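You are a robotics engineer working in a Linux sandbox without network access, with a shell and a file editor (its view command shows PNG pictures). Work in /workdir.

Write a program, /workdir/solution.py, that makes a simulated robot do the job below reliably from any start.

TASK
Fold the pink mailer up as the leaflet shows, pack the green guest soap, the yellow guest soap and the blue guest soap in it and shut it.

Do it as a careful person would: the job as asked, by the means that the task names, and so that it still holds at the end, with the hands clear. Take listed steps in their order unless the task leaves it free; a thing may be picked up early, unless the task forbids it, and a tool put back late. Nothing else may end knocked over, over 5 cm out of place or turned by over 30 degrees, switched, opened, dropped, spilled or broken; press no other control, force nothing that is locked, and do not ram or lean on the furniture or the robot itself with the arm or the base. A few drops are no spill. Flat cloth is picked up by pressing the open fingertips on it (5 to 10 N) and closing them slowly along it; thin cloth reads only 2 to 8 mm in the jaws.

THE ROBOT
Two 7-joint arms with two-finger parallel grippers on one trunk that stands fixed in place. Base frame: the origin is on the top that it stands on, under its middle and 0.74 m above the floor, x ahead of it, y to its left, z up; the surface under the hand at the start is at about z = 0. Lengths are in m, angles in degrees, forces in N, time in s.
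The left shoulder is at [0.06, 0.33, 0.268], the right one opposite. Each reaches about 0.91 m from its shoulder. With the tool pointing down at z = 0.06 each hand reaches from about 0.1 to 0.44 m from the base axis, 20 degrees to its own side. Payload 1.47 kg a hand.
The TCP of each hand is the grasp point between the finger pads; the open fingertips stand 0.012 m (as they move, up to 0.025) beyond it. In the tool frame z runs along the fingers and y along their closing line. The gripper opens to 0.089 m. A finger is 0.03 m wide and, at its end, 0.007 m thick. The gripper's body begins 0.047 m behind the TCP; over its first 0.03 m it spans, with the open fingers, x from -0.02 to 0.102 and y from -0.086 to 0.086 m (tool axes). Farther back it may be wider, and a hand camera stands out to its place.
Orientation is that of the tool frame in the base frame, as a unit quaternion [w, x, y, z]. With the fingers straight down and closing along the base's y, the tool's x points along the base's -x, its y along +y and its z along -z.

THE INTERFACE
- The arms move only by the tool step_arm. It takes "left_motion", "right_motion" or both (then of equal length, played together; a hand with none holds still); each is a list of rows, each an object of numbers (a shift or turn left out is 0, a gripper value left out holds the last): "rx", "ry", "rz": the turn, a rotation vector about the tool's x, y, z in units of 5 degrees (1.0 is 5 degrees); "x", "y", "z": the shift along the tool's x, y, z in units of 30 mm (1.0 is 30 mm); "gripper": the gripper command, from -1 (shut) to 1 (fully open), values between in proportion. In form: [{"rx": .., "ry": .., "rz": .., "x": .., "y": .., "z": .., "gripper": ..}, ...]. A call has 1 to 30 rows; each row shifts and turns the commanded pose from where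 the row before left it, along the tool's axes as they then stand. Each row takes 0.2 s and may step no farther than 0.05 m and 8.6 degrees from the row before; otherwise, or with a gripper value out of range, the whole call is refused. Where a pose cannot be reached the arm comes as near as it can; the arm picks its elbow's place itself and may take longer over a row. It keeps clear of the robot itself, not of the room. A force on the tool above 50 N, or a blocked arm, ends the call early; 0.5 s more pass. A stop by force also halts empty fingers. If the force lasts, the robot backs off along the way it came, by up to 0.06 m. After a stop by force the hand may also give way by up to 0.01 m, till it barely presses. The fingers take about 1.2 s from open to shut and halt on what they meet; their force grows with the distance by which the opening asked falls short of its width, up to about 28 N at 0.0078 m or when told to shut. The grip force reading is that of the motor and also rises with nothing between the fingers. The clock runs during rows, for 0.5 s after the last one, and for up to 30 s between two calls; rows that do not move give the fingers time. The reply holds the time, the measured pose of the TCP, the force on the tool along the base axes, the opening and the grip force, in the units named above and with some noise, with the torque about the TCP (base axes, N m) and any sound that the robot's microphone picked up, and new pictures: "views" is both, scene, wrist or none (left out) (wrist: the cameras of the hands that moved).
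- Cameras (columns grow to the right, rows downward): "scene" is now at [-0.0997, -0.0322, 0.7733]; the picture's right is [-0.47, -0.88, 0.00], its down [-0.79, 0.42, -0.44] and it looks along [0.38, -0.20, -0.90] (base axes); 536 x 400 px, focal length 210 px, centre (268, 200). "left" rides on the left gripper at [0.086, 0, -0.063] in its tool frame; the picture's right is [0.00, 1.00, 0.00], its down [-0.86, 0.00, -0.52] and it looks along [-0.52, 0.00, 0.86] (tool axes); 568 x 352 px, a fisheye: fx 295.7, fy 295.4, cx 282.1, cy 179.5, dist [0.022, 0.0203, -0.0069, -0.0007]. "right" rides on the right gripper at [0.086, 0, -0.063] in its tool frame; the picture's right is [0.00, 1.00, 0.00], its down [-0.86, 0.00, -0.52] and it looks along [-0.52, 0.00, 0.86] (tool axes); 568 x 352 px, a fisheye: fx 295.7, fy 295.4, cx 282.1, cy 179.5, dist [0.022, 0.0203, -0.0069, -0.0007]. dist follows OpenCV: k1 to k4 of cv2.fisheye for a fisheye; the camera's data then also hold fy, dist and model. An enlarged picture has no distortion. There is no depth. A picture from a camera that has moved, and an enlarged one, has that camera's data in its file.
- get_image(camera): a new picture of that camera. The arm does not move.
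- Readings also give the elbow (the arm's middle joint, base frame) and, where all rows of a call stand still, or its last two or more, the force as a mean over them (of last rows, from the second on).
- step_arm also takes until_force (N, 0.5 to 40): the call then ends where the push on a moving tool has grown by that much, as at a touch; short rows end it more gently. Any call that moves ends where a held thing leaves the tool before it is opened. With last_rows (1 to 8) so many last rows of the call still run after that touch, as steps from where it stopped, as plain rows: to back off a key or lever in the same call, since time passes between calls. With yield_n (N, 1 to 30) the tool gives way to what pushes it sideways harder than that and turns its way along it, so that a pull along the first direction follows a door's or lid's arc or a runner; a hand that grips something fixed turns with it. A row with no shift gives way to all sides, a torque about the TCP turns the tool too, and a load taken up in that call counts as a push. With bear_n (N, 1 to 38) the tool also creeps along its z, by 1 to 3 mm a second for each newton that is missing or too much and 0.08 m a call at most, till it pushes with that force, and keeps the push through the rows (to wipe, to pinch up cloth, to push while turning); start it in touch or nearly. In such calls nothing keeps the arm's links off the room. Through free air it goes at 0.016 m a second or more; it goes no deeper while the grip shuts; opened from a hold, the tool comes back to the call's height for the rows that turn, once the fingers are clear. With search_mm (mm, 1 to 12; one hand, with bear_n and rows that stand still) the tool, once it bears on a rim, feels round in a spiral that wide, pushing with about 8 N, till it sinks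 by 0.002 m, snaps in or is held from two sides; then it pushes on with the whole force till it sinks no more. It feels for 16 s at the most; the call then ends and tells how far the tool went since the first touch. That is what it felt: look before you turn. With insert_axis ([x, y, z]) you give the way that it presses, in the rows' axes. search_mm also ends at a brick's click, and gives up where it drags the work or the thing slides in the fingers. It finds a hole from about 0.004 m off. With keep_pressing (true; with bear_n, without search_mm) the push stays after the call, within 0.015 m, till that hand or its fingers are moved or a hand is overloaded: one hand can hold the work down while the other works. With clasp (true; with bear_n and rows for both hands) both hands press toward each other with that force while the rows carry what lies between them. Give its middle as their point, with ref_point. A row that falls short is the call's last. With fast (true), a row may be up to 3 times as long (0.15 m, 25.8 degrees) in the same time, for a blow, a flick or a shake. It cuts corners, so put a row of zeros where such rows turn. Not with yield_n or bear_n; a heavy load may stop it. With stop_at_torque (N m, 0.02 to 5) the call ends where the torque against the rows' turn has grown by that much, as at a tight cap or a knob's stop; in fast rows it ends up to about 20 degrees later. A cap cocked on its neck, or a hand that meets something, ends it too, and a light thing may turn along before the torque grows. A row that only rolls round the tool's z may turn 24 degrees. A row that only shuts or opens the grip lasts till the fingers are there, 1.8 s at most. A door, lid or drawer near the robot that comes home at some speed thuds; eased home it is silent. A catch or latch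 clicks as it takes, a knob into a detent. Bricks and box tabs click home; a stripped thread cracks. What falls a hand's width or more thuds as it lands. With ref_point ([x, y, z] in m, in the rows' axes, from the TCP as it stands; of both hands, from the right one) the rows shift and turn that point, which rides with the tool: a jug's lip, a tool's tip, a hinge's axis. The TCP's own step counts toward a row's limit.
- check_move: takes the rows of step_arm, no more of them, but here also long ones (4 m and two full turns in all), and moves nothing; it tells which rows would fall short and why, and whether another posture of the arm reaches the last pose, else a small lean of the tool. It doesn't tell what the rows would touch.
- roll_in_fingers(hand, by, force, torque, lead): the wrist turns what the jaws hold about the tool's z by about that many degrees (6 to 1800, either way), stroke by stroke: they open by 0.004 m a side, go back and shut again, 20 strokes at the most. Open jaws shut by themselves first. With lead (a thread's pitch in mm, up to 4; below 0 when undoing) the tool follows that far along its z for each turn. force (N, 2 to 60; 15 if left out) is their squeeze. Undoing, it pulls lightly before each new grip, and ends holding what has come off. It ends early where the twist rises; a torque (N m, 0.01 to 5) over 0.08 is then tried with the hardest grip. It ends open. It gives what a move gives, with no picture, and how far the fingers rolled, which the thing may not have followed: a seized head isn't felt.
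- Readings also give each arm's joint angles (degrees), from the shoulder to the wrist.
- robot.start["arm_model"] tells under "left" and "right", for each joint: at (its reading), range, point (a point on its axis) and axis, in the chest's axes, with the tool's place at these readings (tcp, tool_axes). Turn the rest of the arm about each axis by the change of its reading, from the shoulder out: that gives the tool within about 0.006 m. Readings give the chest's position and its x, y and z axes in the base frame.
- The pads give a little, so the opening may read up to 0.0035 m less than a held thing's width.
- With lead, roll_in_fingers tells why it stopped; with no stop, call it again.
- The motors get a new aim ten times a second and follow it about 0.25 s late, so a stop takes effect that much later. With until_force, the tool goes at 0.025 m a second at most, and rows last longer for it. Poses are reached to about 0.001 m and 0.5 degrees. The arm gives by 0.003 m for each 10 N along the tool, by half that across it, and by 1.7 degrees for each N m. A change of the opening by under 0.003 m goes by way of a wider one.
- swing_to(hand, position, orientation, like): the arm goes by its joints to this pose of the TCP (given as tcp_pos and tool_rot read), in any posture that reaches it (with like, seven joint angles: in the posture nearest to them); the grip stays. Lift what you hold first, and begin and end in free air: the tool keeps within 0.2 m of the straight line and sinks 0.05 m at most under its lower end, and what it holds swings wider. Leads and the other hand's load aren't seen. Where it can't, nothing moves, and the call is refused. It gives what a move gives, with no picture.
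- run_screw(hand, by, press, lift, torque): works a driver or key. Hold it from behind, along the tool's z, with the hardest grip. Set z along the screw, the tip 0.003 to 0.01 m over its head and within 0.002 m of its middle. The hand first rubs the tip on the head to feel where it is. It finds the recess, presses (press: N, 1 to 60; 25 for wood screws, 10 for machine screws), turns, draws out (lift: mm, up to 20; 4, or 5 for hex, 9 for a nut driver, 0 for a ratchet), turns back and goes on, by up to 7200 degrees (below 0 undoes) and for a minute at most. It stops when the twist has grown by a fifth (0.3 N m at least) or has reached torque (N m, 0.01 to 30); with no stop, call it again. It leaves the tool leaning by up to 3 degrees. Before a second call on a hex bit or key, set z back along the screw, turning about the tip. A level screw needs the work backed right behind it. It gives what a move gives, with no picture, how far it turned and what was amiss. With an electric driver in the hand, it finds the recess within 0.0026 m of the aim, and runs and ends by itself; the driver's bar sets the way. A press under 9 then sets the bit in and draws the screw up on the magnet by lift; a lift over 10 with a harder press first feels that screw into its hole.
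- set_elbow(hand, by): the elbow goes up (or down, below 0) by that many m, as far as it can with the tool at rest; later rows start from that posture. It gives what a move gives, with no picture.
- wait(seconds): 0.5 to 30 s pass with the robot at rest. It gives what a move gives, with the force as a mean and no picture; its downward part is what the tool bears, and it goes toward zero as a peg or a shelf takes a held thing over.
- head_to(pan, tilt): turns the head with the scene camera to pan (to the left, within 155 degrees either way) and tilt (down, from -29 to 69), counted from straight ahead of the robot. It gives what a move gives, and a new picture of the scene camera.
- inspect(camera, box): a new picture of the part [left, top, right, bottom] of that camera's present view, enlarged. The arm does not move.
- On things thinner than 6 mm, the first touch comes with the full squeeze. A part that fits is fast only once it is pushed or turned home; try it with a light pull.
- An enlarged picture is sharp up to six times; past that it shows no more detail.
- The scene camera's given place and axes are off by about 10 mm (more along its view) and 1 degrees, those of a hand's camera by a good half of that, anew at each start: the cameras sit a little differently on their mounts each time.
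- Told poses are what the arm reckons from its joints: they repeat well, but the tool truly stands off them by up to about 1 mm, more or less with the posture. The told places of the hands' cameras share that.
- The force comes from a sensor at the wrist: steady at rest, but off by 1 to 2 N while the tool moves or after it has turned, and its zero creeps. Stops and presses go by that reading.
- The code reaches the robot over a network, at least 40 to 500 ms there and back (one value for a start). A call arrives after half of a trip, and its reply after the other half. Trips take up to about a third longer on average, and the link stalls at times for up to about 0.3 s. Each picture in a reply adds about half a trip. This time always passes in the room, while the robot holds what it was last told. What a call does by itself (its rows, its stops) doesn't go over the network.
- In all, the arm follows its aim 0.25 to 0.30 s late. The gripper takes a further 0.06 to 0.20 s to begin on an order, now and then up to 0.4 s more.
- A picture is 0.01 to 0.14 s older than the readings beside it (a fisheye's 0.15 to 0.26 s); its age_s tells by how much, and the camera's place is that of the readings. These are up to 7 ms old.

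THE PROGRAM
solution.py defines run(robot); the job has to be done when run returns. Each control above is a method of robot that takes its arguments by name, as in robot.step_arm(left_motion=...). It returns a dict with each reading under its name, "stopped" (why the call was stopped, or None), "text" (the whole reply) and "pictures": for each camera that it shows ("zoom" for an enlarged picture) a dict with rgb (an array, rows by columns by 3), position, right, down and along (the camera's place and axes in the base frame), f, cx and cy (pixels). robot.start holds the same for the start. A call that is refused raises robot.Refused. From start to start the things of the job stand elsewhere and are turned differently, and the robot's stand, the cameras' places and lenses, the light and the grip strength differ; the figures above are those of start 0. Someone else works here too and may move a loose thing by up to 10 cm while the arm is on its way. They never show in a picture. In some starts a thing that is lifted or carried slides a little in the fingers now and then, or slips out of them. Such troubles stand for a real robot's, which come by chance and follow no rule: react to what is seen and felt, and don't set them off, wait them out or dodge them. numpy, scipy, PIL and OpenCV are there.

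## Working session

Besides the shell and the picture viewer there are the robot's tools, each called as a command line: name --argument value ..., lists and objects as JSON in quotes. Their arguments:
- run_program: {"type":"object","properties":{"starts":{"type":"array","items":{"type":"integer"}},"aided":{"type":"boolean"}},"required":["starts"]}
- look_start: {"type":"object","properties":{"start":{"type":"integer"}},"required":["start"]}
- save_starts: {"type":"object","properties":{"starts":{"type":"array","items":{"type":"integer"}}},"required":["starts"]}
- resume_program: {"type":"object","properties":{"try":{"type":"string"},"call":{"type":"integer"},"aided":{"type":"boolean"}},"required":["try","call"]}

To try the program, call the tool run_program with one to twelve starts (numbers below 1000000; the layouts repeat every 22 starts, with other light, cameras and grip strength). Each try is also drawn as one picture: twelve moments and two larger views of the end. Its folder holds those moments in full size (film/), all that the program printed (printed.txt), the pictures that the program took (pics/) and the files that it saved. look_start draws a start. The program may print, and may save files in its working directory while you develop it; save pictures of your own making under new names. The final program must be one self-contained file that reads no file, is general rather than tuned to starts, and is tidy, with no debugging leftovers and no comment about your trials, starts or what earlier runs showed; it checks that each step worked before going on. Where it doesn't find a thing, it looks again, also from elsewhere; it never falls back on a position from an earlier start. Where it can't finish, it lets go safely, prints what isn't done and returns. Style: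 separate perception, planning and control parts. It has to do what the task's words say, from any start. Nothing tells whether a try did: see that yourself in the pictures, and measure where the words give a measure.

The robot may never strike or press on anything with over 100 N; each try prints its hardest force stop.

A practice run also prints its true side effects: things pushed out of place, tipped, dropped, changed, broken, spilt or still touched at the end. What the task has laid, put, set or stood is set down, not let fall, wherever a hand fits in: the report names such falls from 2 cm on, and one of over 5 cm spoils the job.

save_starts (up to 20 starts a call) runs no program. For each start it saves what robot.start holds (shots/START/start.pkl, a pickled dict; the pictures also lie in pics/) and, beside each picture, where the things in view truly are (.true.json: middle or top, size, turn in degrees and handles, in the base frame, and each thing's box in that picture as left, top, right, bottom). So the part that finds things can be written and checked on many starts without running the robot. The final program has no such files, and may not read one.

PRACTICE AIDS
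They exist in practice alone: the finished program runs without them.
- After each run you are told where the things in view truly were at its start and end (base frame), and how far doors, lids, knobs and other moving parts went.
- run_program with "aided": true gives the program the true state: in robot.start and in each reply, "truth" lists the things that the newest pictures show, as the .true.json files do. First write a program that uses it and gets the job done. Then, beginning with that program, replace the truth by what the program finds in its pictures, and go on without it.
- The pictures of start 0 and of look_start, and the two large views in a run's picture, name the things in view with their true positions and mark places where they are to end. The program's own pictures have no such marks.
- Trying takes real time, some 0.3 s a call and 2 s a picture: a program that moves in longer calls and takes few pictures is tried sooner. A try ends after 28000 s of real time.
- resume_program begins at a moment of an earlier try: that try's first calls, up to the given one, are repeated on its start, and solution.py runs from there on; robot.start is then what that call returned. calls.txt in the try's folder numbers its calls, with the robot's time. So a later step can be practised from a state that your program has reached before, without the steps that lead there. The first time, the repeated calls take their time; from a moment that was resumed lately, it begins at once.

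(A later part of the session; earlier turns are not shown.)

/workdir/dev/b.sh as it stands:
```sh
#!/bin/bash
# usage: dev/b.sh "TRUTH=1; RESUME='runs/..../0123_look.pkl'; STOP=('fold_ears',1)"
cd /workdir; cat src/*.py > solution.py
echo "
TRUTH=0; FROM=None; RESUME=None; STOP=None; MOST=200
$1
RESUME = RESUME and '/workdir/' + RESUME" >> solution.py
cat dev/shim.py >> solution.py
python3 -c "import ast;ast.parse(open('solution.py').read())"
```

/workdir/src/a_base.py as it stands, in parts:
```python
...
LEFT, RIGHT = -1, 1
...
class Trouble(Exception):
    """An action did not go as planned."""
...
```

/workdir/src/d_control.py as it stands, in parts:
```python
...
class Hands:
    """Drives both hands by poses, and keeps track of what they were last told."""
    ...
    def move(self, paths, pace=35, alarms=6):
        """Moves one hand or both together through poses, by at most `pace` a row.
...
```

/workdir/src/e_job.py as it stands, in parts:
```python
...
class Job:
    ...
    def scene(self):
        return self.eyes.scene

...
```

```bash
cd /workdir && cat > dev/abort.txt <<'E'
_lock=Job.lock_side
def lock_side(self,side):
    k=int(self.hands.robot.start['left_tcp_pos'][0]*1e4)%4
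    if COUNT.get('lock_side')==k and self.scene.table.high[0]>420:
        def mv(paths,pace=35,alarms=6):
            if pace==2.5:
                del self.hands.move
                if k==2 or self.planner.lead==LEFT: Hands.move(self.hands,{side:paths[side][:3]},pace)
                raise Trouble('dev abort')
            return Hands.move(self.hands,paths,pace,alarms)
        self.hands.move=mv
    return _lock(self,side)
Job.lock_side=lock_side
E
dev/b.sh "$(cat dev/abort.txt)"
```

```text
(no output)
```

run_program --starts '[7,36,4,13,11,17,18,2,9,12,1,25]' --aided true

```text
start 7: the program ran to its end; ended at 2344 s after 986 calls; force stops 2, the hardest at 52 N; side effects: none; picture: runs/098_start7/film.png
truly, at the start (base frame, m): pink mailer middle [0.164, -0.118, 0.002], turned 110.0 degrees; green guest soap middle [0.057, -0.512, 0.01], turned 124.0 degrees; pink mailer inside top [0.16, -0.12, 0.003], turned 110.0 degrees; yellow guest soap middle [0.176, -0.514, 0.01], turned -63.0 degrees; blue guest soap middle [0.002, 0.12, 0.01], turned -82.0 degrees; pink mailer front wall middle [0.237, -0.092, 0.002], turned to 0.0 degrees (shut 90.0, open 0.0); pink mailer left front ear middle [0.277, -0.207, 0.002], turned to -0.0 degrees (shut 90.0, open 0.0); coffee soap bar middle [-0.078, -0.53, 0.029], turned 88.0 degrees; pink mailer right front ear middle [0.194, 0.023, 0.002], turned to -0.0 degrees (shut 90.0, open 0.0); pink mailer left outer wall middle [0.208, -0.241, 0.002], turned to -0.0 degrees (shut 90.0, open 0.0); pink mailer left wall top middle [0.218, -0.269, 0.002], turned to -0.0 degrees (shut 90.0, open 0.0); pink mailer left inner wall middle [0.228, -0.296, 0.002], turned to 0.0 degrees (shut 90.0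, open 0.0); pink mailer right outer wall middle [0.12, 0.004, 0.002], turned to -0.0 degrees (shut 90.0, open 0.0); pink mailer right wall top middle [0.11, 0.032, 0.002], turned to 0.0 degrees (shut 90.0, open 0.0); pink mailer left back ear middle [0.133, -0.259, 0.002], turned to 0.0 degrees (shut 90.0, open 0.0); pink mailer back wall middle [0.09, -0.145, 0.002], turned to -0.0 degrees (shut 90.0, open 0.0)
truly, at the end (base frame, m): pink mailer middle [0.288, -0.148, 0.002], turned -90.0 degrees; pink mailer right wall top middle [0.287, -0.249, 0.055], turned to 86.4 degrees (shut 90.0, open 0.0); pink mailer lid middle [0.288, -0.148, 0.053], turned to 90.9 degrees (shut 90.0, open 0.0); pink mailer right lid wing middle [0.288, -0.238, 0.034], turned to 96.0 degrees (shut 90.0, open 0.0); pink mailer right inner wall middle [0.287, -0.245, 0.029], turned to 92.8 degrees (shut 90.0, open 0.0); pink mailer right outer wall middle [0.287, -0.252, 0.028], turned to 89.5 degrees (shut 90.0, open 0.0); pink mailer back wall middle [0.338, -0.148, 0.028], turned to 91.4 degrees (shut 90.0, open 0.0); pink mailer tuck flap middle [0.239, -0.148, 0.027], turned to 88.7 degrees (shut 90.0, open 0.0); pink mailer front wall middle [0.236, -0.148, 0.028], turned to 88.8 degrees (shut 90.0, open 0.0); pink mailer left wall top middle [0.288, -0.048, 0.055], turned to 86.7 degrees (shut 90.0, open 0.0); pink mailer left lid wing middle [0.288, -0.059, 0.034], turned to 96.7 degrees (shut 90.0, open 0.0); pink mailer left inner wall middle [0.288, -0.052, 0.029], turned to 92.6 degrees (shut 90.0, open 0.0); pink mailer left outer wall middle [0.288, -0.045, 0.028], turned to 89.5 degrees (shut 90.0, open 0.0); pink mailer left front ear middle [0.258, -0.048, 0.027],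 turned to 89.8 degrees (shut 90.0, open 0.0)
truly, parts that move: pink mailer front wall turns from 90 (shut) to 0 (open) degrees: 0 at the start, -0.7 to 146.1 on the way, 88.8 at the end; pink mailer left front ear turns from 90 (shut) to 0 (open) degrees: -0 at the start, -27.7 to 169.4 on the way, 89.8 at the end; pink mailer right front ear turns from 90 (shut) to 0 (open) degrees: -0 at the start, -27.7 to 170.6 on the way, 90 at the end; pink mailer left outer wall turns from 90 (shut) to 0 (open) degrees: -0 at the start, -0.1 to 90.5 on the way, 89.5 at the end; pink mailer left wall top turns from 90 (shut) to 0 (open) degrees: -0 at the start, -0.5 to 88.8 on the way, 86.7 at the end; pink mailer left inner wall turns from 90 (shut) to 0 (open) degrees: 0 at the start, 0 to 108 on the way, 92.6 at the end; pink mailer right outer wall turns from 90 (shut) to 0 (open) degrees: -0 at the start, -0 to 90.5 on the way, 89.5 at the end; pink mailer right wall top turns from 90 (shut) to 0 (open) degrees: 0 at the start, 0 to 90.8 on the way, 86.4 at the end
fold back: stopped in row 3 (left hand): the force on the tool passed its limit at 52 N (the readings are from after the stop); the commanded pose is now the measured one
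bend tuck: stopped in row 24 (left hand): the force on the tool passed its limit at 50 N (the readings are from after the stop); the commanded pose is now the measured one
The mailer is folded, packed and shut.

start 36: the program ran to its end; ended at 2361 s after 950 calls; force stops 1, the hardest at 50 N; side effects: none; picture: runs/098_start36/film.png
truly, at the start (base frame, m): pink mailer middle [0.178, -0.127, 0.002], turned 109.0 degrees; green guest soap middle [0.093, -0.469, 0.01], turned 63.0 degrees; pink mailer inside top [0.175, -0.129, 0.003], turned 109.0 degrees; yellow guest soap middle [0.212, -0.416, 0.01], turned -77.0 degrees; blue guest soap middle [0.058, 0.168, 0.01], turned 107.0 degrees; pink mailer front wall middle [0.252, -0.103, 0.002], turned to 0.0 degrees (shut 90.0, open 0.0); pink mailer left front ear middle [0.29, -0.219, 0.002], turned to -0.0 degrees (shut 90.0, open 0.0); pink mailer right front ear middle [0.212, 0.013, 0.002], turned to -0.0 degrees (shut 90.0, open 0.0); pink mailer left outer wall middle [0.22, -0.251, 0.002], turned to -0.0 degrees (shut 90.0, open 0.0); pink mailer left wall top middle [0.23, -0.279, 0.002], turned to -0.0 degrees (shut 90.0, open 0.0); pink mailer left inner wall middle [0.239, -0.306, 0.002], turned to 0.0 degrees (shut 90.0, open 0.0); pink mailer right outer wall middle [0.137, -0.004, 0.002], turned to -0.0 degrees (shut 90.0, open 0.0); pink mailer right wall top middle [0.127, 0.024, 0.002], turned to 0.0 degrees (shut 90.0, open 0.0); coffee soap bar middle [-0.128, -0.48, 0.029], turned 88.0 degrees; pink mailer back wall middle [0.104, -0.152, 0.002], turned to -0.0 degrees (shut 90.0, open 0.0); pink mailer right inner wall middle [0.118, 0.052, 0.002], turned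 to 0.0 degrees (shut 90.0, open 0.0)
truly, at the end (base frame, m): pink mailer middle [0.265, -0.149, 0.002], turned -91.0 degrees; pink mailer right wall top middle [0.263, -0.249, 0.055], turned to 86.1 degrees (shut 90.0, open 0.0); pink mailer lid middle [0.265, -0.149, 0.053], turned to 90.3 degrees (shut 90.0, open 0.0); pink mailer right lid wing middle [0.264, -0.239, 0.034], turned to 96.3 degrees (shut 90.0, open 0.0); pink mailer right inner wall middle [0.263, -0.245, 0.029], turned to 93.1 degrees (shut 90.0, open 0.0); pink mailer right outer wall middle [0.263, -0.252, 0.028], turned to 89.5 degrees (shut 90.0, open 0.0); pink mailer right front ear middle [0.233, -0.248, 0.028], turned to 89.4 degrees (shut 90.0, open 0.0); pink mailer back wall middle [0.315, -0.149, 0.028], turned to 91.4 degrees (shut 90.0, open 0.0); pink mailer tuck flap middle [0.216, -0.148, 0.028], turned to 89.2 degrees (shut 90.0, open 0.0); pink mailer front wall middle [0.212, -0.148, 0.028], turned to 87.7 degrees (shut 90.0, open 0.0); pink mailer left wall top middle [0.266, -0.048, 0.055], turned to 86.6 degrees (shut 90.0, open 0.0); pink mailer left lid wing middle [0.266, -0.058, 0.034], turned to 94.5 degrees (shut 90.0, open 0.0); pink mailer left inner wall middle [0.266, -0.052, 0.029], turned to 92.6 degrees (shut 90.0, open 0.0); pink mailer left outer wall middle [0.266, -0.045, 0.028], turned to 89.5 degrees (shut 90.0, open 0.0); pink mailer left front ear middle [0.236, -0.048, 0.028], turned to 89.7 degrees (shut 90.0, open 0.0)
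truly, parts that move: pink mailer front wall turns from 90 (shut) to 0 (open) degrees: 0 at the start, 0 to 145.2 on the way, 87.7 at the end; pink mailer left front ear turns from 90 (shut) to 0 (open) degrees: -0 at the start, -25.2 to 172 on the way, 89.7 at the end; pink mailer right front ear turns from 90 (shut) to 0 (open) degrees: -0 at the start, -25.2 to 171.8 on the way, 89.4 at the end; pink mailer left outer wall turns from 90 (shut) to 0 (open) degrees: -0 at the start, -0.1 to 90.8 on the way, 89.5 at the end; pink mailer left wall top turns from 90 (shut) to 0 (open) degrees: -0 at the start, -0.4 to 97.1 on the way, 86.6 at the end; pink mailer left inner wall turns from 90 (shut) to 0 (open) degrees: 0 at the start, 0 to 108.1 on the way, 92.6 at the end; pink mailer right outer wall turns from 90 (shut) to 0 (open) degrees: -0 at the start, -0 to 90 on the way, 89.5 at the end; pink mailer right wall top turns from 90 (shut) to 0 (open) degrees: 0 at the start, 0 to 91.7 on the way, 86.1 at the end
park one: the fingers did not close on the soap
park one: stopped in row 16 (left hand): the held thing left the tool; the commanded pose is now the measured one
tuck in: stopped in row 22 (left hand): the force on the tool passed its limit at 50 N (the readings are from after the stop); the commanded pose is now the measured one
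The mailer is folded, packed and shut.

start 4: the program ran to its end; ended at 1356 s after 516 calls; force stops 0; side effects: none; picture: runs/098_start4/film.png
truly, at the start (base frame, m): pink mailer middle [0.107, 0.146, 0.002], turned -87.0 degrees; green guest soap middle [0.26, 0.403, 0.01], turned -145.0 degrees; pink mailer inside top [0.111, 0.146, 0.003], turned -87.0 degrees; yellow guest soap middle [0.159, 0.479, 0.01], turned 163.0 degrees; blue guest soap middle [0.11, -0.174, 0.01], turned -45.0 degrees; mailer leaflet middle [0.484, 0.214, 0.133], turned -82.0 degrees; pink mailer tuck flap middle [0.334, 0.159, 0.002], turned to -0.0 degrees (shut 90.0, open 0.0); pink mailer right lid wing middle [0.268, 0.044, 0.002], turned to 0.0 degrees (shut 90.0, open 0.0); pink mailer lid middle [0.261, 0.155, 0.002], turned to -0.0 degrees (shut 90.0, open 0.0); pink mailer left lid wing middle [0.255, 0.266, 0.002], turned to 0.0 degrees (shut 90.0, open 0.0); pink mailer right back ear middle [0.19, 0.028, 0.002], turned to 0.0 degrees (shut 90.0, open 0.0); pink mailer back wall middle [0.185, 0.151, 0.002], turned to -0.0 degrees (shut 90.0, open 0.0); pink mailer left back ear middle [0.176, 0.273, 0.002], turned to 0.0 degrees (shut 90.0, open 0.0); pink mailer right outer wall middle [0.114, 0.016, 0.002], turned to -0.0 degrees (shut 90.0, open 0.0)
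truly, at the end (base frame, m): pink mailer middle [0.269, 0.086, 0.002], turned -91.0 degrees; green guest soap middle [0.26, 0.403, 0.01], turned -145.0 degrees; pink mailer inside top [0.273, 0.086, 0.003], turned -91.0 degrees; yellow guest soap middle [0.159, 0.479, 0.01], turned 163.0 degrees; blue guest soap middle [0.239, -0.345, 0.01], turned 175.0 degrees; pink mailer tuck flap middle [0.315, 0.086, 0.177], turned to 0.7 degrees (shut 90.0, open 0.0); pink mailer left lid wing middle [0.322, 0.197, 0.105], turned to 0.0 degrees (shut 90.0, open 0.0); pink mailer lid middle [0.32, 0.085, 0.104], turned to 6.3 degrees (shut 90.0, open 0.0); mailer leaflet middle [0.484, 0.214, 0.133], turned -82.0 degrees; pink mailer left back ear middle [0.328, 0.207, 0.026], turned to -10.6 degrees (shut 90.0, open 0.0); pink mailer right lid wing middle [0.318, -0.026, 0.105], turned to 0.0 degrees (shut 90.0, open 0.0); pink mailer left front ear middle [0.213, 0.209, 0.026], turned to -11.4 degrees (shut 90.0, open 0.0); pink mailer left wall top middle [0.271, 0.246, 0.002], turned to 0.3 degrees (shut 90.0, open 0.0); pink mailer left inner wall middle [0.272, 0.275, 0.002], turned to -0.0 degrees (shut 90.0, open 0.0); pink mailer left outer wall middle [0.271, 0.216, 0.002], turned to -0.0 degrees (shut 90.0, open 0.0); pink mailer right inner wall middle [0.266, -0.035, 0.069], turned to 21.9 degrees (shut 90.0, open 0.0)
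truly, parts that move: pink mailer tuck flap turns from 90 (shut) to 0 (open) degrees: -0 at the start, -0.2 to 3.5 on the way, 0.7 at the end; pink mailer right lid wing turns from 90 (shut) to 0 (open) degrees: 0 at the start, 0 to 0 on the way, 0 at the end; pink mailer lid turns from 90 (shut) to 0 (open) degrees: -0 at the start, -0 to 18.8 on the way, 6.3 at the end; pink mailer left lid wing turns from 90 (shut) to 0 (open) degrees: 0 at the start, 0 to 0 on the way, 0 at the end; pink mailer right back ear turns from 90 (shut) to 0 (open) degrees: 0 at the start, -23.9 to 167 on the way, 86.5 at the end; pink mailer back wall turns from 90 (shut) to 0 (open) degrees: -0 at the start, -0 to 146.2 on the way, 87 at the end; pink mailer left back ear turns from 90 (shut) to 0 (open) degrees: 0 at the start, -23.9 to 0 on the way, -10.6 at the end; pink mailer right outer wall turns from 90 (shut) to 0 (open) degrees: -0 at the start, -0.1 to 90.8 on the way, 43.4 at the end
park one: stopped in row 19 (right hand): the held thing left the tool; the commanded pose is now the measured one
lock side: dev abort
lock side: the side did not roll down
lock side: the side did not roll down
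lock side: the side did not roll down
Not done, nor anything after it: locking the right side.

start 13: the program ran to its end; ended at 2392 s after 918 calls; force stops 0; side effects: none; picture: runs/098_start13/film.png
truly, at the start (base frame, m): pink mailer middle [0.146, -0.118, 0.002], turned -68.0 degrees; green guest soap middle [0.104, 0.143, 0.01], turned 48.0 degrees; pink mailer inside top [0.15, -0.116, 0.003], turned -68.0 degrees; yellow guest soap middle [0.284, 0.232, 0.01], turned -72.0 degrees; blue guest soap middle [0.224, -0.389, 0.01], turned -42.0 degrees; mailer leaflet middle [0.512, -0.21, 0.133], turned -94.0 degrees; pink mailer tuck flap middle [0.357, -0.034, 0.002], turned to -0.0 degrees (shut 90.0, open 0.0); pink mailer lid middle [0.29, -0.061, 0.002], turned to -0.0 degrees (shut 90.0, open 0.0); pink mailer right inner wall middle [0.215, -0.293, 0.002], turned to 0.0 degrees (shut 90.0, open 0.0); pink mailer right lid wing middle [0.331, -0.164, 0.002], turned to 0.0 degrees (shut 90.0, open 0.0); pink mailer right back ear middle [0.262, -0.203, 0.002], turned to 0.0 degrees (shut 90.0, open 0.0); pink mailer right wall top middle [0.205, -0.266, 0.002], turned to 0.0 degrees (shut 90.0, open 0.0); pink mailer left lid wing middle [0.249, 0.043, 0.002], turned to 0.0 degrees (shut 90.0, open 0.0); coffee soap bar middle [0.378, 0.23, 0.029], turned -92.0 degrees; pink mailer right outer wall middle [0.194, -0.238, 0.002], turned to -0.0 degrees (shut 90.0, open 0.0); pink mailer back wall middle [0.219, -0.089, 0.002], turned to -0.0 degrees (shut 90.0, open 0.0)
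truly, at the end (base frame, m): pink mailer middle [0.288, -0.148, 0.002], turned -91.0 degrees; pink mailer right wall top middle [0.287, -0.248, 0.055], turned to 85.7 degrees (shut 90.0, open 0.0); pink mailer lid middle [0.288, -0.148, 0.054], turned to 89.5 degrees (shut 90.0, open 0.0); pink mailer right lid wing middle [0.287, -0.238, 0.035], turned to 96.6 degrees (shut 90.0, open 0.0); pink mailer right inner wall middle [0.287, -0.244, 0.029], turned to 93.5 degrees (shut 90.0, open 0.0); pink mailer right outer wall middle [0.287, -0.251, 0.028], turned to 89.5 degrees (shut 90.0, open 0.0); coffee soap bar middle [0.378, 0.23, 0.029], turned -92.0 degrees; mailer leaflet middle [0.512, -0.21, 0.133], turned -94.0 degrees; pink mailer back wall middle [0.339, -0.148, 0.028], turned to 91.4 degrees (shut 90.0, open 0.0); pink mailer tuck flap middle [0.239, -0.147, 0.03], turned to 90.1 degrees (shut 90.0, open 0.0); pink mailer front wall middle [0.236, -0.147, 0.028], turned to 88.5 degrees (shut 90.0, open 0.0); pink mailer left wall top middle [0.289, -0.047, 0.055], turned to 85.9 degrees (shut 90.0, open 0.0); pink mailer left lid wing middle [0.289, -0.057, 0.035], turned to 93.8 degrees (shut 90.0, open 0.0); pink mailer left inner wall middle [0.289, -0.051, 0.029], turned to 93.3 degrees (shut 90.0, open 0.0); pink mailer left outer wall middle [0.289, -0.044, 0.028], turned to 89.5 degrees (shut 90.0, open 0.0); pink mailer left front ear middle [0.259, -0.047, 0.027], turned to 89.6 degrees (shut 90.0, open 0.0)
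truly, parts that move: pink mailer tuck flap turns from 90 (shut) to 0 (open) degrees: -0 at the start, -0.6 to 115.4 on the way, 90.1 at the end; pink mailer lid turns from 90 (shut) to 0 (open) degrees: -0 at the start, -0 to 89.5 on the way, 89.5 at the end; pink mailer right inner wall turns from 90 (shut) to 0 (open) degrees: 0 at the start, 0 to 108.8 on the way, 93.5 at the end; pink mailer right lid wing turns from 90 (shut) to 0 (open) degrees: 0 at the start, 0 to 164.3 on the way, 96.6 at the end; pink mailer right back ear turns from 90 (shut) to 0 (open) degrees: 0 at the start, -9.4 to 168.1 on the way, 89.4 at the end; pink mailer right wall top turns from 90 (shut) to 0 (open) degrees: 0 at the start, 0 to 97.2 on the way, 85.7 at the end; pink mailer left lid wing turns from 90 (shut) to 0 (open) degrees: 0 at the start, 0 to 163.2 on the way, 93.8 at the end; pink mailer right outer wall turns from 90 (shut) to 0 (open) degrees: -0 at the start, -0 to 90.8 on the way, 89.5 at the end
lock side: dev abort
pack next: stopped in row 9 (right hand): the held thing left the tool; the commanded pose is now the measured one
The mailer is folded, packed and shut.

start 11: the program ran to its end; ended at 1864 s after 656 calls; force stops 0; side effects: none; picture: runs/098_start11/film.png
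truly, at the start (base frame, m): pink mailer middle [0.153, -0.144, 0.002], turned -93.0 degrees; green guest soap middle [0.267, 0.063, 0.01], turned -88.0 degrees; pink mailer inside top [0.157, -0.144, 0.003], turned -93.0 degrees; yellow guest soap middle [0.094, 0.178, 0.01], turned 68.0 degrees; blue guest soap middle [0.196, -0.431, 0.01], turned -133.0 degrees; mailer leaflet middle [0.501, -0.133, 0.133], turned -91.0 degrees; pink mailer tuck flap middle [0.38, -0.155, 0.002], turned to -0.0 degrees (shut 90.0, open 0.0); pink mailer left lid wing middle [0.314, -0.041, 0.002], turned to 0.0 degrees (shut 90.0, open 0.0); pink mailer lid middle [0.308, -0.152, 0.002], turned to -0.0 degrees (shut 90.0, open 0.0); coffee soap bar middle [0.378, 0.23, 0.029], turned -92.0 degrees; pink mailer left back ear middle [0.236, -0.026, 0.002], turned to 0.0 degrees (shut 90.0, open 0.0); pink mailer right lid wing middle [0.303, -0.263, 0.002], turned to 0.0 degrees (shut 90.0, open 0.0); pink mailer back wall middle [0.231, -0.148, 0.002], turned to -0.0 degrees (shut 90.0, open 0.0); pink mailer right back ear middle [0.224, -0.27, 0.002], turned to 0.0 degrees (shut 90.0, open 0.0); pink mailer right inner wall middle [0.144, -0.332, 0.002], turned to 0.0 degrees (shut 90.0, open 0.0); pink mailer right wall top middle [0.145, -0.303, 0.002], turned to 0.0 degrees (shut 90.0, open 0.0)
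truly, at the end (base frame, m): pink mailer middle [0.272, 0.055, 0.002], turned -91.0 degrees; green guest soap middle [0.304, 0.351, 0.01], turned -175.0 degrees; pink mailer inside top [0.276, 0.055, 0.003], turned -91.0 degrees; yellow guest soap middle [0.248, 0.424, 0.01], turned 25.0 degrees; blue guest soap middle [0.196, -0.431, 0.01], turned -133.0 degrees; pink mailer tuck flap middle [0.322, 0.055, 0.177], turned to 0.1 degrees (shut 90.0, open 0.0); pink mailer left lid wing middle [0.326, 0.166, 0.105], turned to 0.0 degrees (shut 90.0, open 0.0); pink mailer left wall top middle [0.273, 0.155, 0.055], turned to 83.8 degrees (shut 90.0, open 0.0); pink mailer right lid wing middle [0.323, -0.057, 0.105], turned to 0.0 degrees (shut 90.0, open 0.0); pink mailer lid middle [0.325, 0.055, 0.104], turned to 4.9 degrees (shut 90.0, open 0.0); coffee soap bar middle [0.378, 0.23, 0.029], turned -92.0 degrees; pink mailer right inner wall middle [0.271, -0.069, 0.068], turned to 21.3 degrees (shut 90.0, open 0.0); pink mailer left outer wall middle [0.273, 0.159, 0.028], turned to 89.5 degrees (shut 90.0, open 0.0); pink mailer left inner wall middle [0.273, 0.152, 0.03], turned to 95.4 degrees (shut 90.0, open 0.0); mailer leaflet middle [0.501, -0.133, 0.133], turned -91.0 degrees; pink mailer right wall top middle [0.271, -0.084, 0.044], turned to 55.0 degrees (shut 90.0, open 0.0)
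truly, parts that move: pink mailer tuck flap turns from 90 (shut) to 0 (open) degrees: -0 at the start, -0.1 to 3.5 on the way, 0.1 at the end; pink mailer left lid wing turns from 90 (shut) to 0 (open) degrees: 0 at the start, 0 to 0.1 on the way, 0 at the end; pink mailer lid turns from 90 (shut) to 0 (open) degrees: -0 at the start, -0 to 19.4 on the way, 4.9 at the end; pink mailer left back ear turns from 90 (shut) to 0 (open) degrees: 0 at the start, -22.4 to 166.4 on the way, 89.4 at the end; pink mailer right lid wing turns from 90 (shut) to 0 (open) degrees: 0 at the start, 0 to 0.1 on the way, 0 at the end; pink mailer back wall turns from 90 (shut) to 0 (open) degrees: -0 at the start, -0 to 145.7 on the way, 87.2 at the end; pink mailer right back ear turns from 90 (shut) to 0 (open) degrees: 0 at the start, -10 to 172 on the way, 101.7 at the end; pink mailer right inner wall turns from 90 (shut) to 0 (open) degrees: 0 at the start, 0 to 45.9 on the way, 21.3 at the end
lock side: dev abort
lock side: the side did not roll down
lock side: the side did not roll down
lock side: the side did not roll down
Not done, nor anything after it: locking the right side.

start 17: the program ran to its end; ended at 2131 s after 887 calls; force stops 0; side effects: none; picture: runs/098_start17/film.png
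truly, at the start (base frame, m): pink mailer middle [0.146, -0.009, 0.002], turned -96.0 degrees; green guest soap middle [0.308, 0.194, 0.01], turned 11.0 degrees; pink mailer inside top [0.15, -0.009, 0.003], turned -96.0 degrees; yellow guest soap middle [0.191, 0.273, 0.01], turned -173.0 degrees; blue guest soap middle [0.37, -0.271, 0.01], turned -147.0 degrees; coffee soap bar middle [0.378, 0.33, 0.029], turned -92.0 degrees; mailer leaflet middle [0.503, 0.03, 0.133], turned -81.0 degrees; pink mailer tuck flap middle [0.372, -0.033, 0.002], turned to -0.0 degrees (shut 90.0, open 0.0); pink mailer right lid wing middle [0.289, -0.136, 0.002], turned to 0.0 degrees (shut 90.0, open 0.0); pink mailer lid middle [0.3, -0.025, 0.002], turned to -0.0 degrees (shut 90.0, open 0.0); pink mailer right back ear middle [0.209, -0.139, 0.002], turned to 0.0 degrees (shut 90.0, open 0.0); pink mailer back wall middle [0.224, -0.017, 0.002], turned to -0.0 degrees (shut 90.0, open 0.0); pink mailer left lid wing middle [0.312, 0.085, 0.002], turned to 0.0 degrees (shut 90.0, open 0.0); pink mailer left back ear middle [0.235, 0.105, 0.002], turned to 0.0 degrees (shut 90.0, open 0.0); pink mailer left inner wall middle [0.166, 0.179, 0.002], turned to 0.0 degrees (shut 90.0, open 0.0); pink mailer right outer wall middle [0.132, -0.138, 0.002], turned to -0.0 degrees (shut 90.0, open 0.0)
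truly, at the end (base frame, m): pink mailer middle [0.288, -0.146, 0.002], turned -90.0 degrees; pink mailer right wall top middle [0.288, -0.247, 0.055], turned to 86.1 degrees (shut 90.0, open 0.0); pink mailer lid middle [0.288, -0.146, 0.053], turned to 90.2 degrees (shut 90.0, open 0.0); pink mailer right lid wing middle [0.288, -0.237, 0.034], turned to 94.7 degrees (shut 90.0, open 0.0); pink mailer right inner wall middle [0.288, -0.243, 0.029], turned to 93.1 degrees (shut 90.0, open 0.0); pink mailer right outer wall middle [0.288, -0.25, 0.028], turned to 89.5 degrees (shut 90.0, open 0.0); pink mailer right front ear middle [0.258, -0.246, 0.028], turned to 89.4 degrees (shut 90.0, open 0.0); pink mailer back wall middle [0.339, -0.146, 0.028], turned to 91.4 degrees (shut 90.0, open 0.0); coffee soap bar middle [0.378, 0.33, 0.029], turned -92.0 degrees; pink mailer tuck flap middle [0.239, -0.146, 0.029], turned to 89.3 degrees (shut 90.0, open 0.0); pink mailer front wall middle [0.235, -0.146, 0.028], turned to 87.5 degrees (shut 90.0, open 0.0); pink mailer left wall top middle [0.288, -0.046, 0.055], turned to 86.3 degrees (shut 90.0, open 0.0); pink mailer left lid wing middle [0.288, -0.056, 0.034], turned to 94.0 degrees (shut 90.0, open 0.0); pink mailer left inner wall middle [0.288, -0.05, 0.029], turned to 92.9 degrees (shut 90.0, open 0.0); pink mailer left outer wall middle [0.288, -0.043, 0.028], turned to 89.5 degrees (shut 90.0, open 0.0); pink mailer left front ear middle [0.258, -0.046, 0.028], turned to 89.7 degrees (shut 90.0, open 0.0)
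truly, parts that move: pink mailer tuck flap turns from 90 (shut) to 0 (open) degrees: -0 at the start, -0.2 to 114.5 on the way, 89.3 at the end; pink mailer right lid wing turns from 90 (shut) to 0 (open) degrees: 0 at the start, 0 to 161.7 on the way, 94.7 at the end; pink mailer lid turns from 90 (shut) to 0 (open) degrees: -0 at the start, -0 to 90.3 on the way, 90.2 at the end; pink mailer right back ear turns from 90 (shut) to 0 (open) degrees: 0 at the start, -25.8 to 168.4 on the way, 89.4 at the end; pink mailer back wall turns from 90 (shut) to 0 (open) degrees: -0 at the start, -0 to 146.8 on the way, 91.4 at the end; pink mailer left lid wing turns from 90 (shut) to 0 (open) degrees: 0 at the start, 0 to 163.4 on the way, 94 at the end; pink mailer left back ear turns from 90 (shut) to 0 (open) degrees: 0 at the start, -25.8 to 167 on the way, 89.4 at the end; pink mailer left inner wall turns from 90 (shut) to 0 (open) degrees: 0 at the start, 0 to 108.1 on the way, 92.9 at the end
lock side: dev abort
The mailer is folded, packed and shut.

start 18: the program ran to its end; ended at 1273 s after 533 calls; force stops 0; side effects: none; picture: runs/098_start18/film.png
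truly, at the start (base frame, m): pink mailer middle [0.125, 0.064, 0.002], turned -83.0 degrees; green guest soap middle [0.159, 0.512, 0.01], turned -73.0 degrees; pink mailer inside top [0.129, 0.065, 0.003], turned -83.0 degrees; yellow guest soap middle [0.05, 0.492, 0.01], turned -137.0 degrees; blue guest soap middle [0.275, -0.238, 0.01], turned -85.0 degrees; mailer leaflet middle [0.493, 0.171, 0.133], turned -97.0 degrees; pink mailer tuck flap middle [0.35, 0.091, 0.002], turned to -0.0 degrees (shut 90.0, open 0.0); pink mailer lid middle [0.278, 0.082, 0.002], turned to 0.0 degrees (shut 90.0, open 0.0); pink mailer right lid wing middle [0.292, -0.028, 0.002], turned to 0.0 degrees (shut 90.0, open 0.0); pink mailer left lid wing middle [0.266, 0.193, 0.002], turned to 0.0 degrees (shut 90.0, open 0.0); pink mailer back wall middle [0.202, 0.073, 0.002], turned to 0.0 degrees (shut 90.0, open 0.0); pink mailer right back ear middle [0.215, -0.048, 0.002], turned to 0.0 degrees (shut 90.0, open 0.0); pink mailer left back ear middle [0.187, 0.194, 0.002], turned to 0.0 degrees (shut 90.0, open 0.0)
truly, at the end (base frame, m): pink mailer middle [0.273, 0.088, 0.002], turned -91.0 degrees; green guest soap middle [0.159, 0.512, 0.01], turned -73.0 degrees; pink mailer inside top [0.277, 0.088, 0.003], turned -91.0 degrees; yellow guest soap middle [0.05, 0.492, 0.01], turned -137.0 degrees; blue guest soap middle [0.308, -0.352, 0.01], turned 175.0 degrees; pink mailer tuck flap middle [0.317, 0.087, 0.177], turned to 1.4 degrees (shut 90.0, open 0.0); pink mailer left lid wing middle [0.325, 0.198, 0.105], turned to 0.0 degrees (shut 90.0, open 0.0); pink mailer lid middle [0.323, 0.087, 0.104], turned to 7.3 degrees (shut 90.0, open 0.0); pink mailer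 left back ear middle [0.332, 0.209, 0.026], turned to -10.2 degrees (shut 90.0, open 0.0); pink mailer right lid wing middle [0.321, -0.024, 0.105], turned to 0.1 degrees (shut 90.0, open 0.0); mailer leaflet middle [0.493, 0.171, 0.133], turned -97.0 degrees; pink mailer left front ear middle [0.218, 0.211, 0.026], turned to -12.2 degrees (shut 90.0, open 0.0); pink mailer left wall top middle [0.276, 0.248, 0.002], turned to 0.4 degrees (shut 90.0, open 0.0); pink mailer left outer wall middle [0.275, 0.218, 0.002], turned to -0.0 degrees (shut 90.0, open 0.0); pink mailer left inner wall middle [0.276, 0.277, 0.002], turned to -0.0 degrees (shut 90.0, open 0.0); pink mailer right inner wall middle [0.272, -0.035, 0.068], turned to 21.3 degrees (shut 90.0, open 0.0)
truly, parts that move: pink mailer tuck flap turns from 90 (shut) to 0 (open) degrees: -0 at the start, -0.2 to 3.6 on the way, 1.4 at the end; pink mailer lid turns from 90 (shut) to 0 (open) degrees: 0 at the start, 0 to 20.2 on the way, 7.3 at the end; pink mailer right lid wing turns from 90 (shut) to 0 (open) degrees: 0 at the start, 0 to 0.2 on the way, 0.1 at the end; pink mailer left lid wing turns from 90 (shut) to 0 (open) degrees: 0 at the start, 0 to 0 on the way, 0 at the end; pink mailer back wall turns from 90 (shut) to 0 (open) degrees: 0 at the start, 0 to 146 on the way, 87.5 at the end; pink mailer right back ear turns from 90 (shut) to 0 (open) degrees: 0 at the start, -23.3 to 166.7 on the way, 85.5 at the end; pink mailer left back ear turns from 90 (shut) to 0 (open) degrees: 0 at the start, -23.3 to 0 on the way, -10.2 at the end; pink mailer left inner wall turns from 90 (shut) to 0 (open) degrees: -0 at the start, -0 to -0 on the way, -0 at the end
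lock side: dev abort
lock side: the side did not roll down
lock side: the side did not roll down
lock side: the side did not roll down
Not done, nor anything after it: locking the right side.

start 2: the program ran to its end; ended at 1946 s after 869 calls; force stops 0; side effects: none; picture: runs/098_start2/film.png
truly, at the start (base frame, m): pink mailer middle [0.126, -0.131, 0.002], turned -96.0 degrees; green guest soap middle [0.252, 0.125, 0.01], turned -144.0 degrees; pink mailer inside top [0.13, -0.131, 0.003], turned -96.0 degrees; yellow guest soap middle [0.136, 0.158, 0.01], turned -82.0 degrees; blue guest soap middle [0.264, -0.462, 0.01], turned 91.0 degrees; mailer leaflet middle [0.496, -0.241, 0.133], turned -100.0 degrees; pink mailer tuck flap middle [0.352, -0.155, 0.002], turned to -0.0 degrees (shut 90.0, open 0.0); pink mailer left lid wing middle [0.292, -0.037, 0.002], turned to 0.0 degrees (shut 90.0, open 0.0); pink mailer lid middle [0.279, -0.147, 0.002], turned to -0.0 degrees (shut 90.0, open 0.0); pink mailer left back ear middle [0.215, -0.017, 0.002], turned to 0.0 degrees (shut 90.0, open 0.0); pink mailer back wall middle [0.203, -0.139, 0.002], turned to -0.0 degrees (shut 90.0, open 0.0); coffee soap bar middle [0.378, 0.23, 0.029], turned -92.0 degrees; pink mailer right lid wing middle [0.268, -0.258, 0.002], turned to 0.0 degrees (shut 90.0, open 0.0); pink mailer left outer wall middle [0.139, -0.002, 0.002], turned to -0.0 degrees (shut 90.0, open 0.0); pink mailer left wall top middle [0.142, 0.028, 0.002], turned to -0.0 degrees (shut 90.0, open 0.0); pink mailer left inner wall middle [0.145, 0.057, 0.002], turned to 0.0 degrees (shut 90.0, open 0.0)
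truly, at the end (base frame, m): pink mailer middle [0.287, -0.146, 0.002], turned -90.0 degrees; pink mailer right wall top middle [0.287, -0.246, 0.055], turned to 85.9 degrees (shut 90.0, open 0.0); pink mailer lid middle [0.287, -0.146, 0.053], turned to 90.8 degrees (shut 90.0, open 0.0); pink mailer right lid wing middle [0.287, -0.236, 0.033], turned to 94.0 degrees (shut 90.0, open 0.0); pink mailer right inner wall middle [0.287, -0.242, 0.029], turned to 93.3 degrees (shut 90.0, open 0.0); pink mailer right outer wall middle [0.287, -0.249, 0.028], turned to 89.5 degrees (shut 90.0, open 0.0); mailer leaflet middle [0.496, -0.241, 0.133], turned -100.0 degrees; coffee soap bar middle [0.378, 0.23, 0.029], turned -92.0 degrees; pink mailer back wall middle [0.338, -0.146, 0.028], turned to 91.4 degrees (shut 90.0, open 0.0); pink mailer tuck flap middle [0.238, -0.146, 0.027], turned to 88.7 degrees (shut 90.0, open 0.0); pink mailer front wall middle [0.235, -0.146, 0.028], turned to 88.7 degrees (shut 90.0, open 0.0); pink mailer left wall top middle [0.287, -0.045, 0.055], turned to 87.2 degrees (shut 90.0, open 0.0); pink mailer left lid wing middle [0.288, -0.055, 0.034], turned to 95.5 degrees (shut 90.0, open 0.0); pink mailer left inner wall middle [0.287, -0.049, 0.029], turned to 92.0 degrees (shut 90.0, open 0.0); pink mailer left outer wall middle [0.287, -0.042, 0.028], turned to 89.5 degrees (shut 90.0, open 0.0); pink mailer left front ear middle [0.258, -0.046, 0.027], turned to 89.8 degrees (shut 90.0, open 0.0)
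truly, parts that move: pink mailer tuck flap turns from 90 (shut) to 0 (open) degrees: -0 at the start, -0.2 to 115.7 on the way, 88.7 at the end; pink mailer left lid wing turns from 90 (shut) to 0 (open) degrees: 0 at the start, 0 to 163.5 on the way, 95.5 at the end; pink mailer lid turns from 90 (shut) to 0 (open) degrees: -0 at the start, -0 to 90.9 on the way, 90.8 at the end; pink mailer left back ear turns from 90 (shut) to 0 (open) degrees: 0 at the start, -23.6 to 166 on the way, 89.5 at the end; pink mailer back wall turns from 90 (shut) to 0 (open) degrees: -0 at the start, -0 to 146.1 on the way, 91.4 at the end; pink mailer right lid wing turns from 90 (shut) to 0 (open) degrees: 0 at the start, 0 to 161.3 on the way, 94 at the end; pink mailer left outer wall turns from 90 (shut) to 0 (open) degrees: -0 at the start, -0 to 90.8 on the way, 89.5 at the end; pink mailer left wall top turns from 90 (shut) to 0 (open) degrees: -0 at the start, -0.3 to 97.9 on the way, 87.2 at the end
The mailer is folded, packed and shut.

start 9: the program ran to its end; ended at 1208 s after 510 calls; force stops 0; side effects: none; picture: runs/098_start9/film.png
truly, at the start (base frame, m): pink mailer middle [0.11, 0.151, 0.002], turned -95.0 degrees; green guest soap middle [0.214, 0.475, 0.01], turned -135.0 degrees; pink mailer inside top [0.114, 0.15, 0.003], turned -95.0 degrees; yellow guest soap middle [0.058, 0.537, 0.01], turned -12.0 degrees; blue guest soap middle [0.22, -0.076, 0.01], turned -143.0 degrees; mailer leaflet middle [0.456, 0.052, 0.133], turned -100.0 degrees; pink mailer tuck flap middle [0.336, 0.13, 0.002], turned to -0.0 degrees (shut 90.0, open 0.0); pink mailer right lid wing middle [0.254, 0.026, 0.002], turned to 0.0 degrees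 (shut 90.0, open 0.0); pink mailer lid middle [0.264, 0.136, 0.002], turned to -0.0 degrees (shut 90.0, open 0.0); pink mailer right back ear middle [0.175, 0.022, 0.002], turned to 0.0 degrees (shut 90.0, open 0.0); pink mailer left lid wing middle [0.275, 0.247, 0.002], turned to 0.0 degrees (shut 90.0, open 0.0); pink mailer back wall middle [0.188, 0.143, 0.002], turned to -0.0 degrees (shut 90.0, open 0.0); coffee soap bar middle [0.378, 0.53, 0.029], turned -92.0 degrees
truly, at the end (base frame, m): pink mailer middle [0.214, 0.087, 0.002], turned -89.0 degrees; green guest soap middle [0.214, 0.475, 0.01], turned -135.0 degrees; pink mailer inside top [0.218, 0.088, 0.003], turned -89.0 degrees; yellow guest soap middle [0.058, 0.537, 0.01], turned -12.0 degrees; blue guest soap middle [0.382, -0.273, 0.01], turned -170.0 degrees; pink mailer tuck flap middle [0.258, 0.088, 0.177], turned to -0.0 degrees (shut 90.0, open 0.0); pink mailer left lid wing middle [0.262, 0.199, 0.105], turned to 0.0 degrees (shut 90.0, open 0.0); pink mailer lid middle [0.264, 0.088, 0.104], turned to 6.8 degrees (shut 90.0, open 0.0); pink mailer left back ear middle [0.269, 0.21, 0.026], turned to -11.1 degrees (shut 90.0, open 0.0); pink mailer right lid wing middle [0.266, -0.023, 0.105], turned to 0.0 degrees (shut 90.0, open 0.0); pink mailer left front ear middle [0.155, 0.208, 0.026], turned to -11.1 degrees (shut 90.0, open 0.0); pink mailer back wall middle [0.266, 0.088, 0.028], turned to 87.6 degrees (shut 90.0, open 0.0); mailer leaflet middle [0.456, 0.052, 0.133], turned -100.0 degrees; pink mailer left wall top middle [0.211, 0.247, 0.002], turned to 0.3 degrees (shut 90.0, open 0.0); pink mailer left outer wall middle [0.212, 0.217, 0.002], turned to -0.0 degrees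 (shut 90.0, open 0.0); pink mailer right inner wall middle [0.216, -0.034, 0.069], turned to 23.0 degrees (shut 90.0, open 0.0)
truly, parts that move: pink mailer tuck flap turns from 90 (shut) to 0 (open) degrees: -0 at the start, -0.2 to 3.8 on the way, -0 at the end; pink mailer right lid wing turns from 90 (shut) to 0 (open) degrees: 0 at the start, 0 to 0 on the way, 0 at the end; pink mailer lid turns from 90 (shut) to 0 (open) degrees: -0 at the start, -0 to 18.9 on the way, 6.8 at the end; pink mailer right back ear turns from 90 (shut) to 0 (open) degrees: 0 at the start, -24.7 to 166.1 on the way, 86.1 at the end; pink mailer left lid wing turns from 90 (shut) to 0 (open) degrees: 0 at the start, 0 to 0 on the way, 0 at the end; pink mailer back wall turns from 90 (shut) to 0 (open) degrees: -0 at the start, -0 to 146.5 on the way, 87.6 at the end; pink mailer left back ear turns from 90 (shut) to 0 (open) degrees: 0 at the start, -24.7 to 0 on the way, -11.1 at the end; pink mailer left inner wall turns from 90 (shut) to 0 (open) degrees: 0 at the start, 0 to 0 on the way, -0 at the end
lock side: dev abort
lock side: the side did not roll down
lock side: the side did not roll down
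lock side: the side did not roll down
Not done, nor anything after it: locking the right side.

start 12: the program ran to its end; ended at 2112 s after 899 calls; force stops 0; side effects: none; picture: runs/098_start12/film.png
truly, at the start (base frame, m): pink mailer middle [0.155, 0.151, 0.002], turned -59.0 degrees; green guest soap middle [0.233, 0.556, 0.01], turned -136.0 degrees; pink mailer inside top [0.159, 0.153, 0.003], turned -59.0 degrees; yellow guest soap middle [0.13, 0.664, 0.01], turned 79.0 degrees; blue guest soap middle [0.348, -0.021, 0.01], turned -76.0 degrees; mailer leaflet middle [0.511, 0.195, 0.133], turned -91.0 degrees; pink mailer right lid wing middle [0.346, 0.138, 0.002], turned to 0.0 degrees (shut 90.0, open 0.0); pink mailer right back ear middle [0.284, 0.087, 0.002], turned to 0.0 degrees (shut 90.0, open 0.0); pink mailer right inner wall middle [0.254, -0.01, 0.002], turned to 0.0 degrees (shut 90.0, open 0.0); pink mailer right wall top middle [0.239, 0.015, 0.002], turned to 0.0 degrees (shut 90.0, open 0.0); pink mailer right outer wall middle [0.223, 0.04, 0.002], turned to -0.0 degrees (shut 90.0, open 0.0); pink mailer lid middle [0.287, 0.232, 0.002], turned to -0.0 degrees (shut 90.0, open 0.0); pink mailer tuck flap middle [0.349, 0.27, 0.002], turned to -0.0 degrees (shut 90.0, open 0.0); pink mailer back wall middle [0.222, 0.192, 0.002], turned to -0.0 degrees (shut 90.0, open 0.0); pink mailer right front ear middle [0.154, 0.007, 0.002], turned to -0.0 degrees (shut 90.0, open 0.0); coffee soap bar middle [0.378, 0.63, 0.029], turned -92.0 degrees
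truly, at the end (base frame, m): pink mailer middle [0.286, 0.149, 0.002], turned -90.0 degrees; pink mailer left wall top middle [0.285, 0.249, 0.055], turned to 85.3 degrees (shut 90.0, open 0.0); pink mailer lid middle [0.286, 0.149, 0.053], turned to 90.6 degrees (shut 90.0, open 0.0); pink mailer left lid wing middle [0.285, 0.242, 0.034], turned to 88.8 degrees (shut 90.0, open 0.0); pink mailer left inner wall middle [0.285, 0.246, 0.029], turned to 93.9 degrees (shut 90.0, open 0.0); pink mailer left outer wall middle [0.285, 0.253, 0.028], turned to 89.5 degrees (shut 90.0, open 0.0); pink mailer back wall middle [0.336, 0.15, 0.028], turned to 91.4 degrees (shut 90.0, open 0.0); mailer leaflet middle [0.511, 0.195, 0.133], turned -91.0 degrees; pink mailer tuck flap middle [0.237, 0.149, 0.028], turned to 89.0 degrees (shut 90.0, open 0.0); pink mailer front wall middle [0.234, 0.149, 0.028], turned to 89.0 degrees (shut 90.0, open 0.0); pink mailer right wall top middle [0.286, 0.049, 0.055], turned to 87.8 degrees (shut 90.0, open 0.0); pink mailer right lid wing middle [0.286, 0.059, 0.034], turned to 95.4 degrees (shut 90.0, open 0.0); pink mailer right inner wall middle [0.286, 0.053, 0.029], turned to 91.4 degrees (shut 90.0, open 0.0); pink mailer right outer wall middle [0.286, 0.046, 0.028], turned to 89.5 degrees (shut 90.0, open 0.0); pink mailer right front ear middle [0.257, 0.049, 0.027], turned to 89.7 degrees (shut 90.0, open 0.0)
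truly, parts that move: pink mailer right lid wing turns from 90 (shut) to 0 (open) degrees: 0 at the start, 0 to 163 on the way, 95.4 at the end; pink mailer right back ear turns from 90 (shut) to 0 (open) degrees: 0 at the start, -26.5 to 164.7 on the way, 89.4 at the end; pink mailer right inner wall turns from 90 (shut) to 0 (open) degrees: 0 at the start, 0 to 107.4 on the way, 91.4 at the end; pink mailer right wall top turns from 90 (shut) to 0 (open) degrees: 0 at the start, -0.4 to 92.5 on the way, 87.8 at the end; pink mailer right outer wall turns from 90 (shut) to 0 (open) degrees: -0 at the start, -0 to 90.7 on the way, 89.5 at the end; pink mailer lid turns from 90 (shut) to 0 (open) degrees: -0 at the start, -0 to 90.6 on the way, 90.6 at the end; pink mailer tuck flap turns from 90 (shut) to 0 (open) degrees: -0 at the start, -0.7 to 116 on the way, 89 at the end; pink mailer back wall turns from 90 (shut) to 0 (open) degrees: -0 at the start, -0 to 147.1 on the way, 91.4 at the end
lock side: dev abort
The mailer is folded, packed and shut.

start 1: the program ran to its end; ended at 1255 s after 551 calls; force stops 0; side effects: none; picture: runs/098_start1/film.png
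truly, at the start (base frame, m): pink mailer middle [0.142, -0.131, 0.002], turned -84.0 degrees; green guest soap middle [0.297, 0.123, 0.01], turned 48.0 degrees; pink mailer inside top [0.146, -0.131, 0.003], turned -84.0 degrees; yellow guest soap middle [0.017, 0.218, 0.01], turned 141.0 degrees; blue guest soap middle [0.25, -0.337, 0.01], turned -127.0 degrees; mailer leaflet middle [0.519, -0.049, 0.133], turned -94.0 degrees; pink mailer tuck flap middle [0.369, -0.109, 0.002], turned to -0.0 degrees (shut 90.0, open 0.0); pink mailer left lid wing middle [0.286, -0.006, 0.002], turned to 0.0 degrees (shut 90.0, open 0.0); pink mailer lid middle [0.296, -0.116, 0.002], turned to -0.0 degrees (shut 90.0, open 0.0); pink mailer right lid wing middle [0.308, -0.227, 0.002], turned to 0.0 degrees (shut 90.0, open 0.0); pink mailer left back ear middle [0.207, -0.002, 0.002], turned to 0.0 degrees (shut 90.0, open 0.0); coffee soap bar middle [0.378, 0.28, 0.029], turned -92.0 degrees; pink mailer right back ear middle [0.231, -0.246, 0.002], turned to 0.0 degrees (shut 90.0, open 0.0); pink mailer back wall middle [0.22, -0.124, 0.002], turned to -0.0 degrees (shut 90.0, open 0.0); pink mailer right inner wall middle [0.161, -0.319, 0.002], turned to 0.0 degrees (shut 90.0, open 0.0); pink mailer right wall top middle [0.158, -0.291, 0.002], turned to 0.0 degrees (shut 90.0, open 0.0)
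truly, at the end (base frame, m): pink mailer middle [0.269, -0.095, 0.002], turned -91.0 degrees; green guest soap middle [0.306, 0.374, 0.01], turned 10.0 degrees; pink mailer inside top [0.273, -0.095, 0.003], turned -91.0 degrees; yellow guest soap middle [0.217, 0.421, 0.01], turned -150.0 degrees; blue guest soap middle [0.305, -0.374, 0.01], turned 170.0 degrees; pink mailer tuck flap middle [0.32, -0.096, 0.177], turned to 0.1 degrees (shut 90.0, open 0.0); pink mailer right lid wing middle [0.321, -0.207, 0.105], turned to 0.0 degrees (shut 90.0, open 0.0); pink mailer lid middle [0.323, -0.096, 0.104], turned to 7.0 degrees (shut 90.0, open 0.0); pink mailer right back ear middle [0.325, -0.218, 0.026], turned to -11.9 degrees (shut 90.0, open 0.0); coffee soap bar middle [0.378, 0.28, 0.029], turned -92.0 degrees; pink mailer left lid wing middle [0.325, 0.015, 0.105], turned to 0.0 degrees (shut 90.0, open 0.0); pink mailer right front ear middle [0.21, -0.216, 0.026], turned to -10.9 degrees (shut 90.0, open 0.0); pink mailer right wall top middle [0.266, -0.255, 0.002], turned to 0.3 degrees (shut 90.0, open 0.0); pink mailer right outer wall middle [0.267, -0.225, 0.002], turned to -0.0 degrees (shut 90.0, open 0.0); pink mailer right inner wall middle [0.266, -0.284, 0.002], turned to -0.0 degrees (shut 90.0, open 0.0); pink mailer back wall middle [0.323, -0.096, 0.028], turned to 85.4 degrees (shut 90.0, open 0.0)
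truly, parts that move: pink mailer tuck flap turns from 90 (shut) to 0 (open) degrees: -0 at the start, -0.3 to 3.6 on the way, 0.1 at the end; pink mailer left lid wing turns from 90 (shut) to 0 (open) degrees: 0 at the start, 0 to 0 on the way, 0 at the end; pink mailer lid turns from 90 (shut) to 0 (open) degrees: -0 at the start, -0 to 19.2 on the way, 7 at the end; pink mailer right lid wing turns from 90 (shut) to 0 (open) degrees: 0 at the start, 0 to 0 on the way, 0 at the end; pink mailer left back ear turns from 90 (shut) to 0 (open) degrees: 0 at the start, -25.9 to 165 on the way, 89 at the end; pink mailer right back ear turns from 90 (shut) to 0 (open) degrees: 0 at the start, -25.9 to 0 on the way, -11.9 at the end; pink mailer back wall turns from 90 (shut) to 0 (open) degrees: -0 at the start, -0 to 146.9 on the way, 85.4 at the end; pink mailer right inner wall turns from 90 (shut) to 0 (open) degrees: 0 at the start, 0 to 0 on the way, -0 at the end
lock side: the side did not roll down
lock side: the side did not roll down
lock side: the side did not roll down
lock side: the side did not roll down
Not done, nor anything after it: locking the left side.

start 25: the program ran to its end; ended at 2294 s after 958 calls; force stops 0; side effects: none; picture: runs/098_start25/film.png
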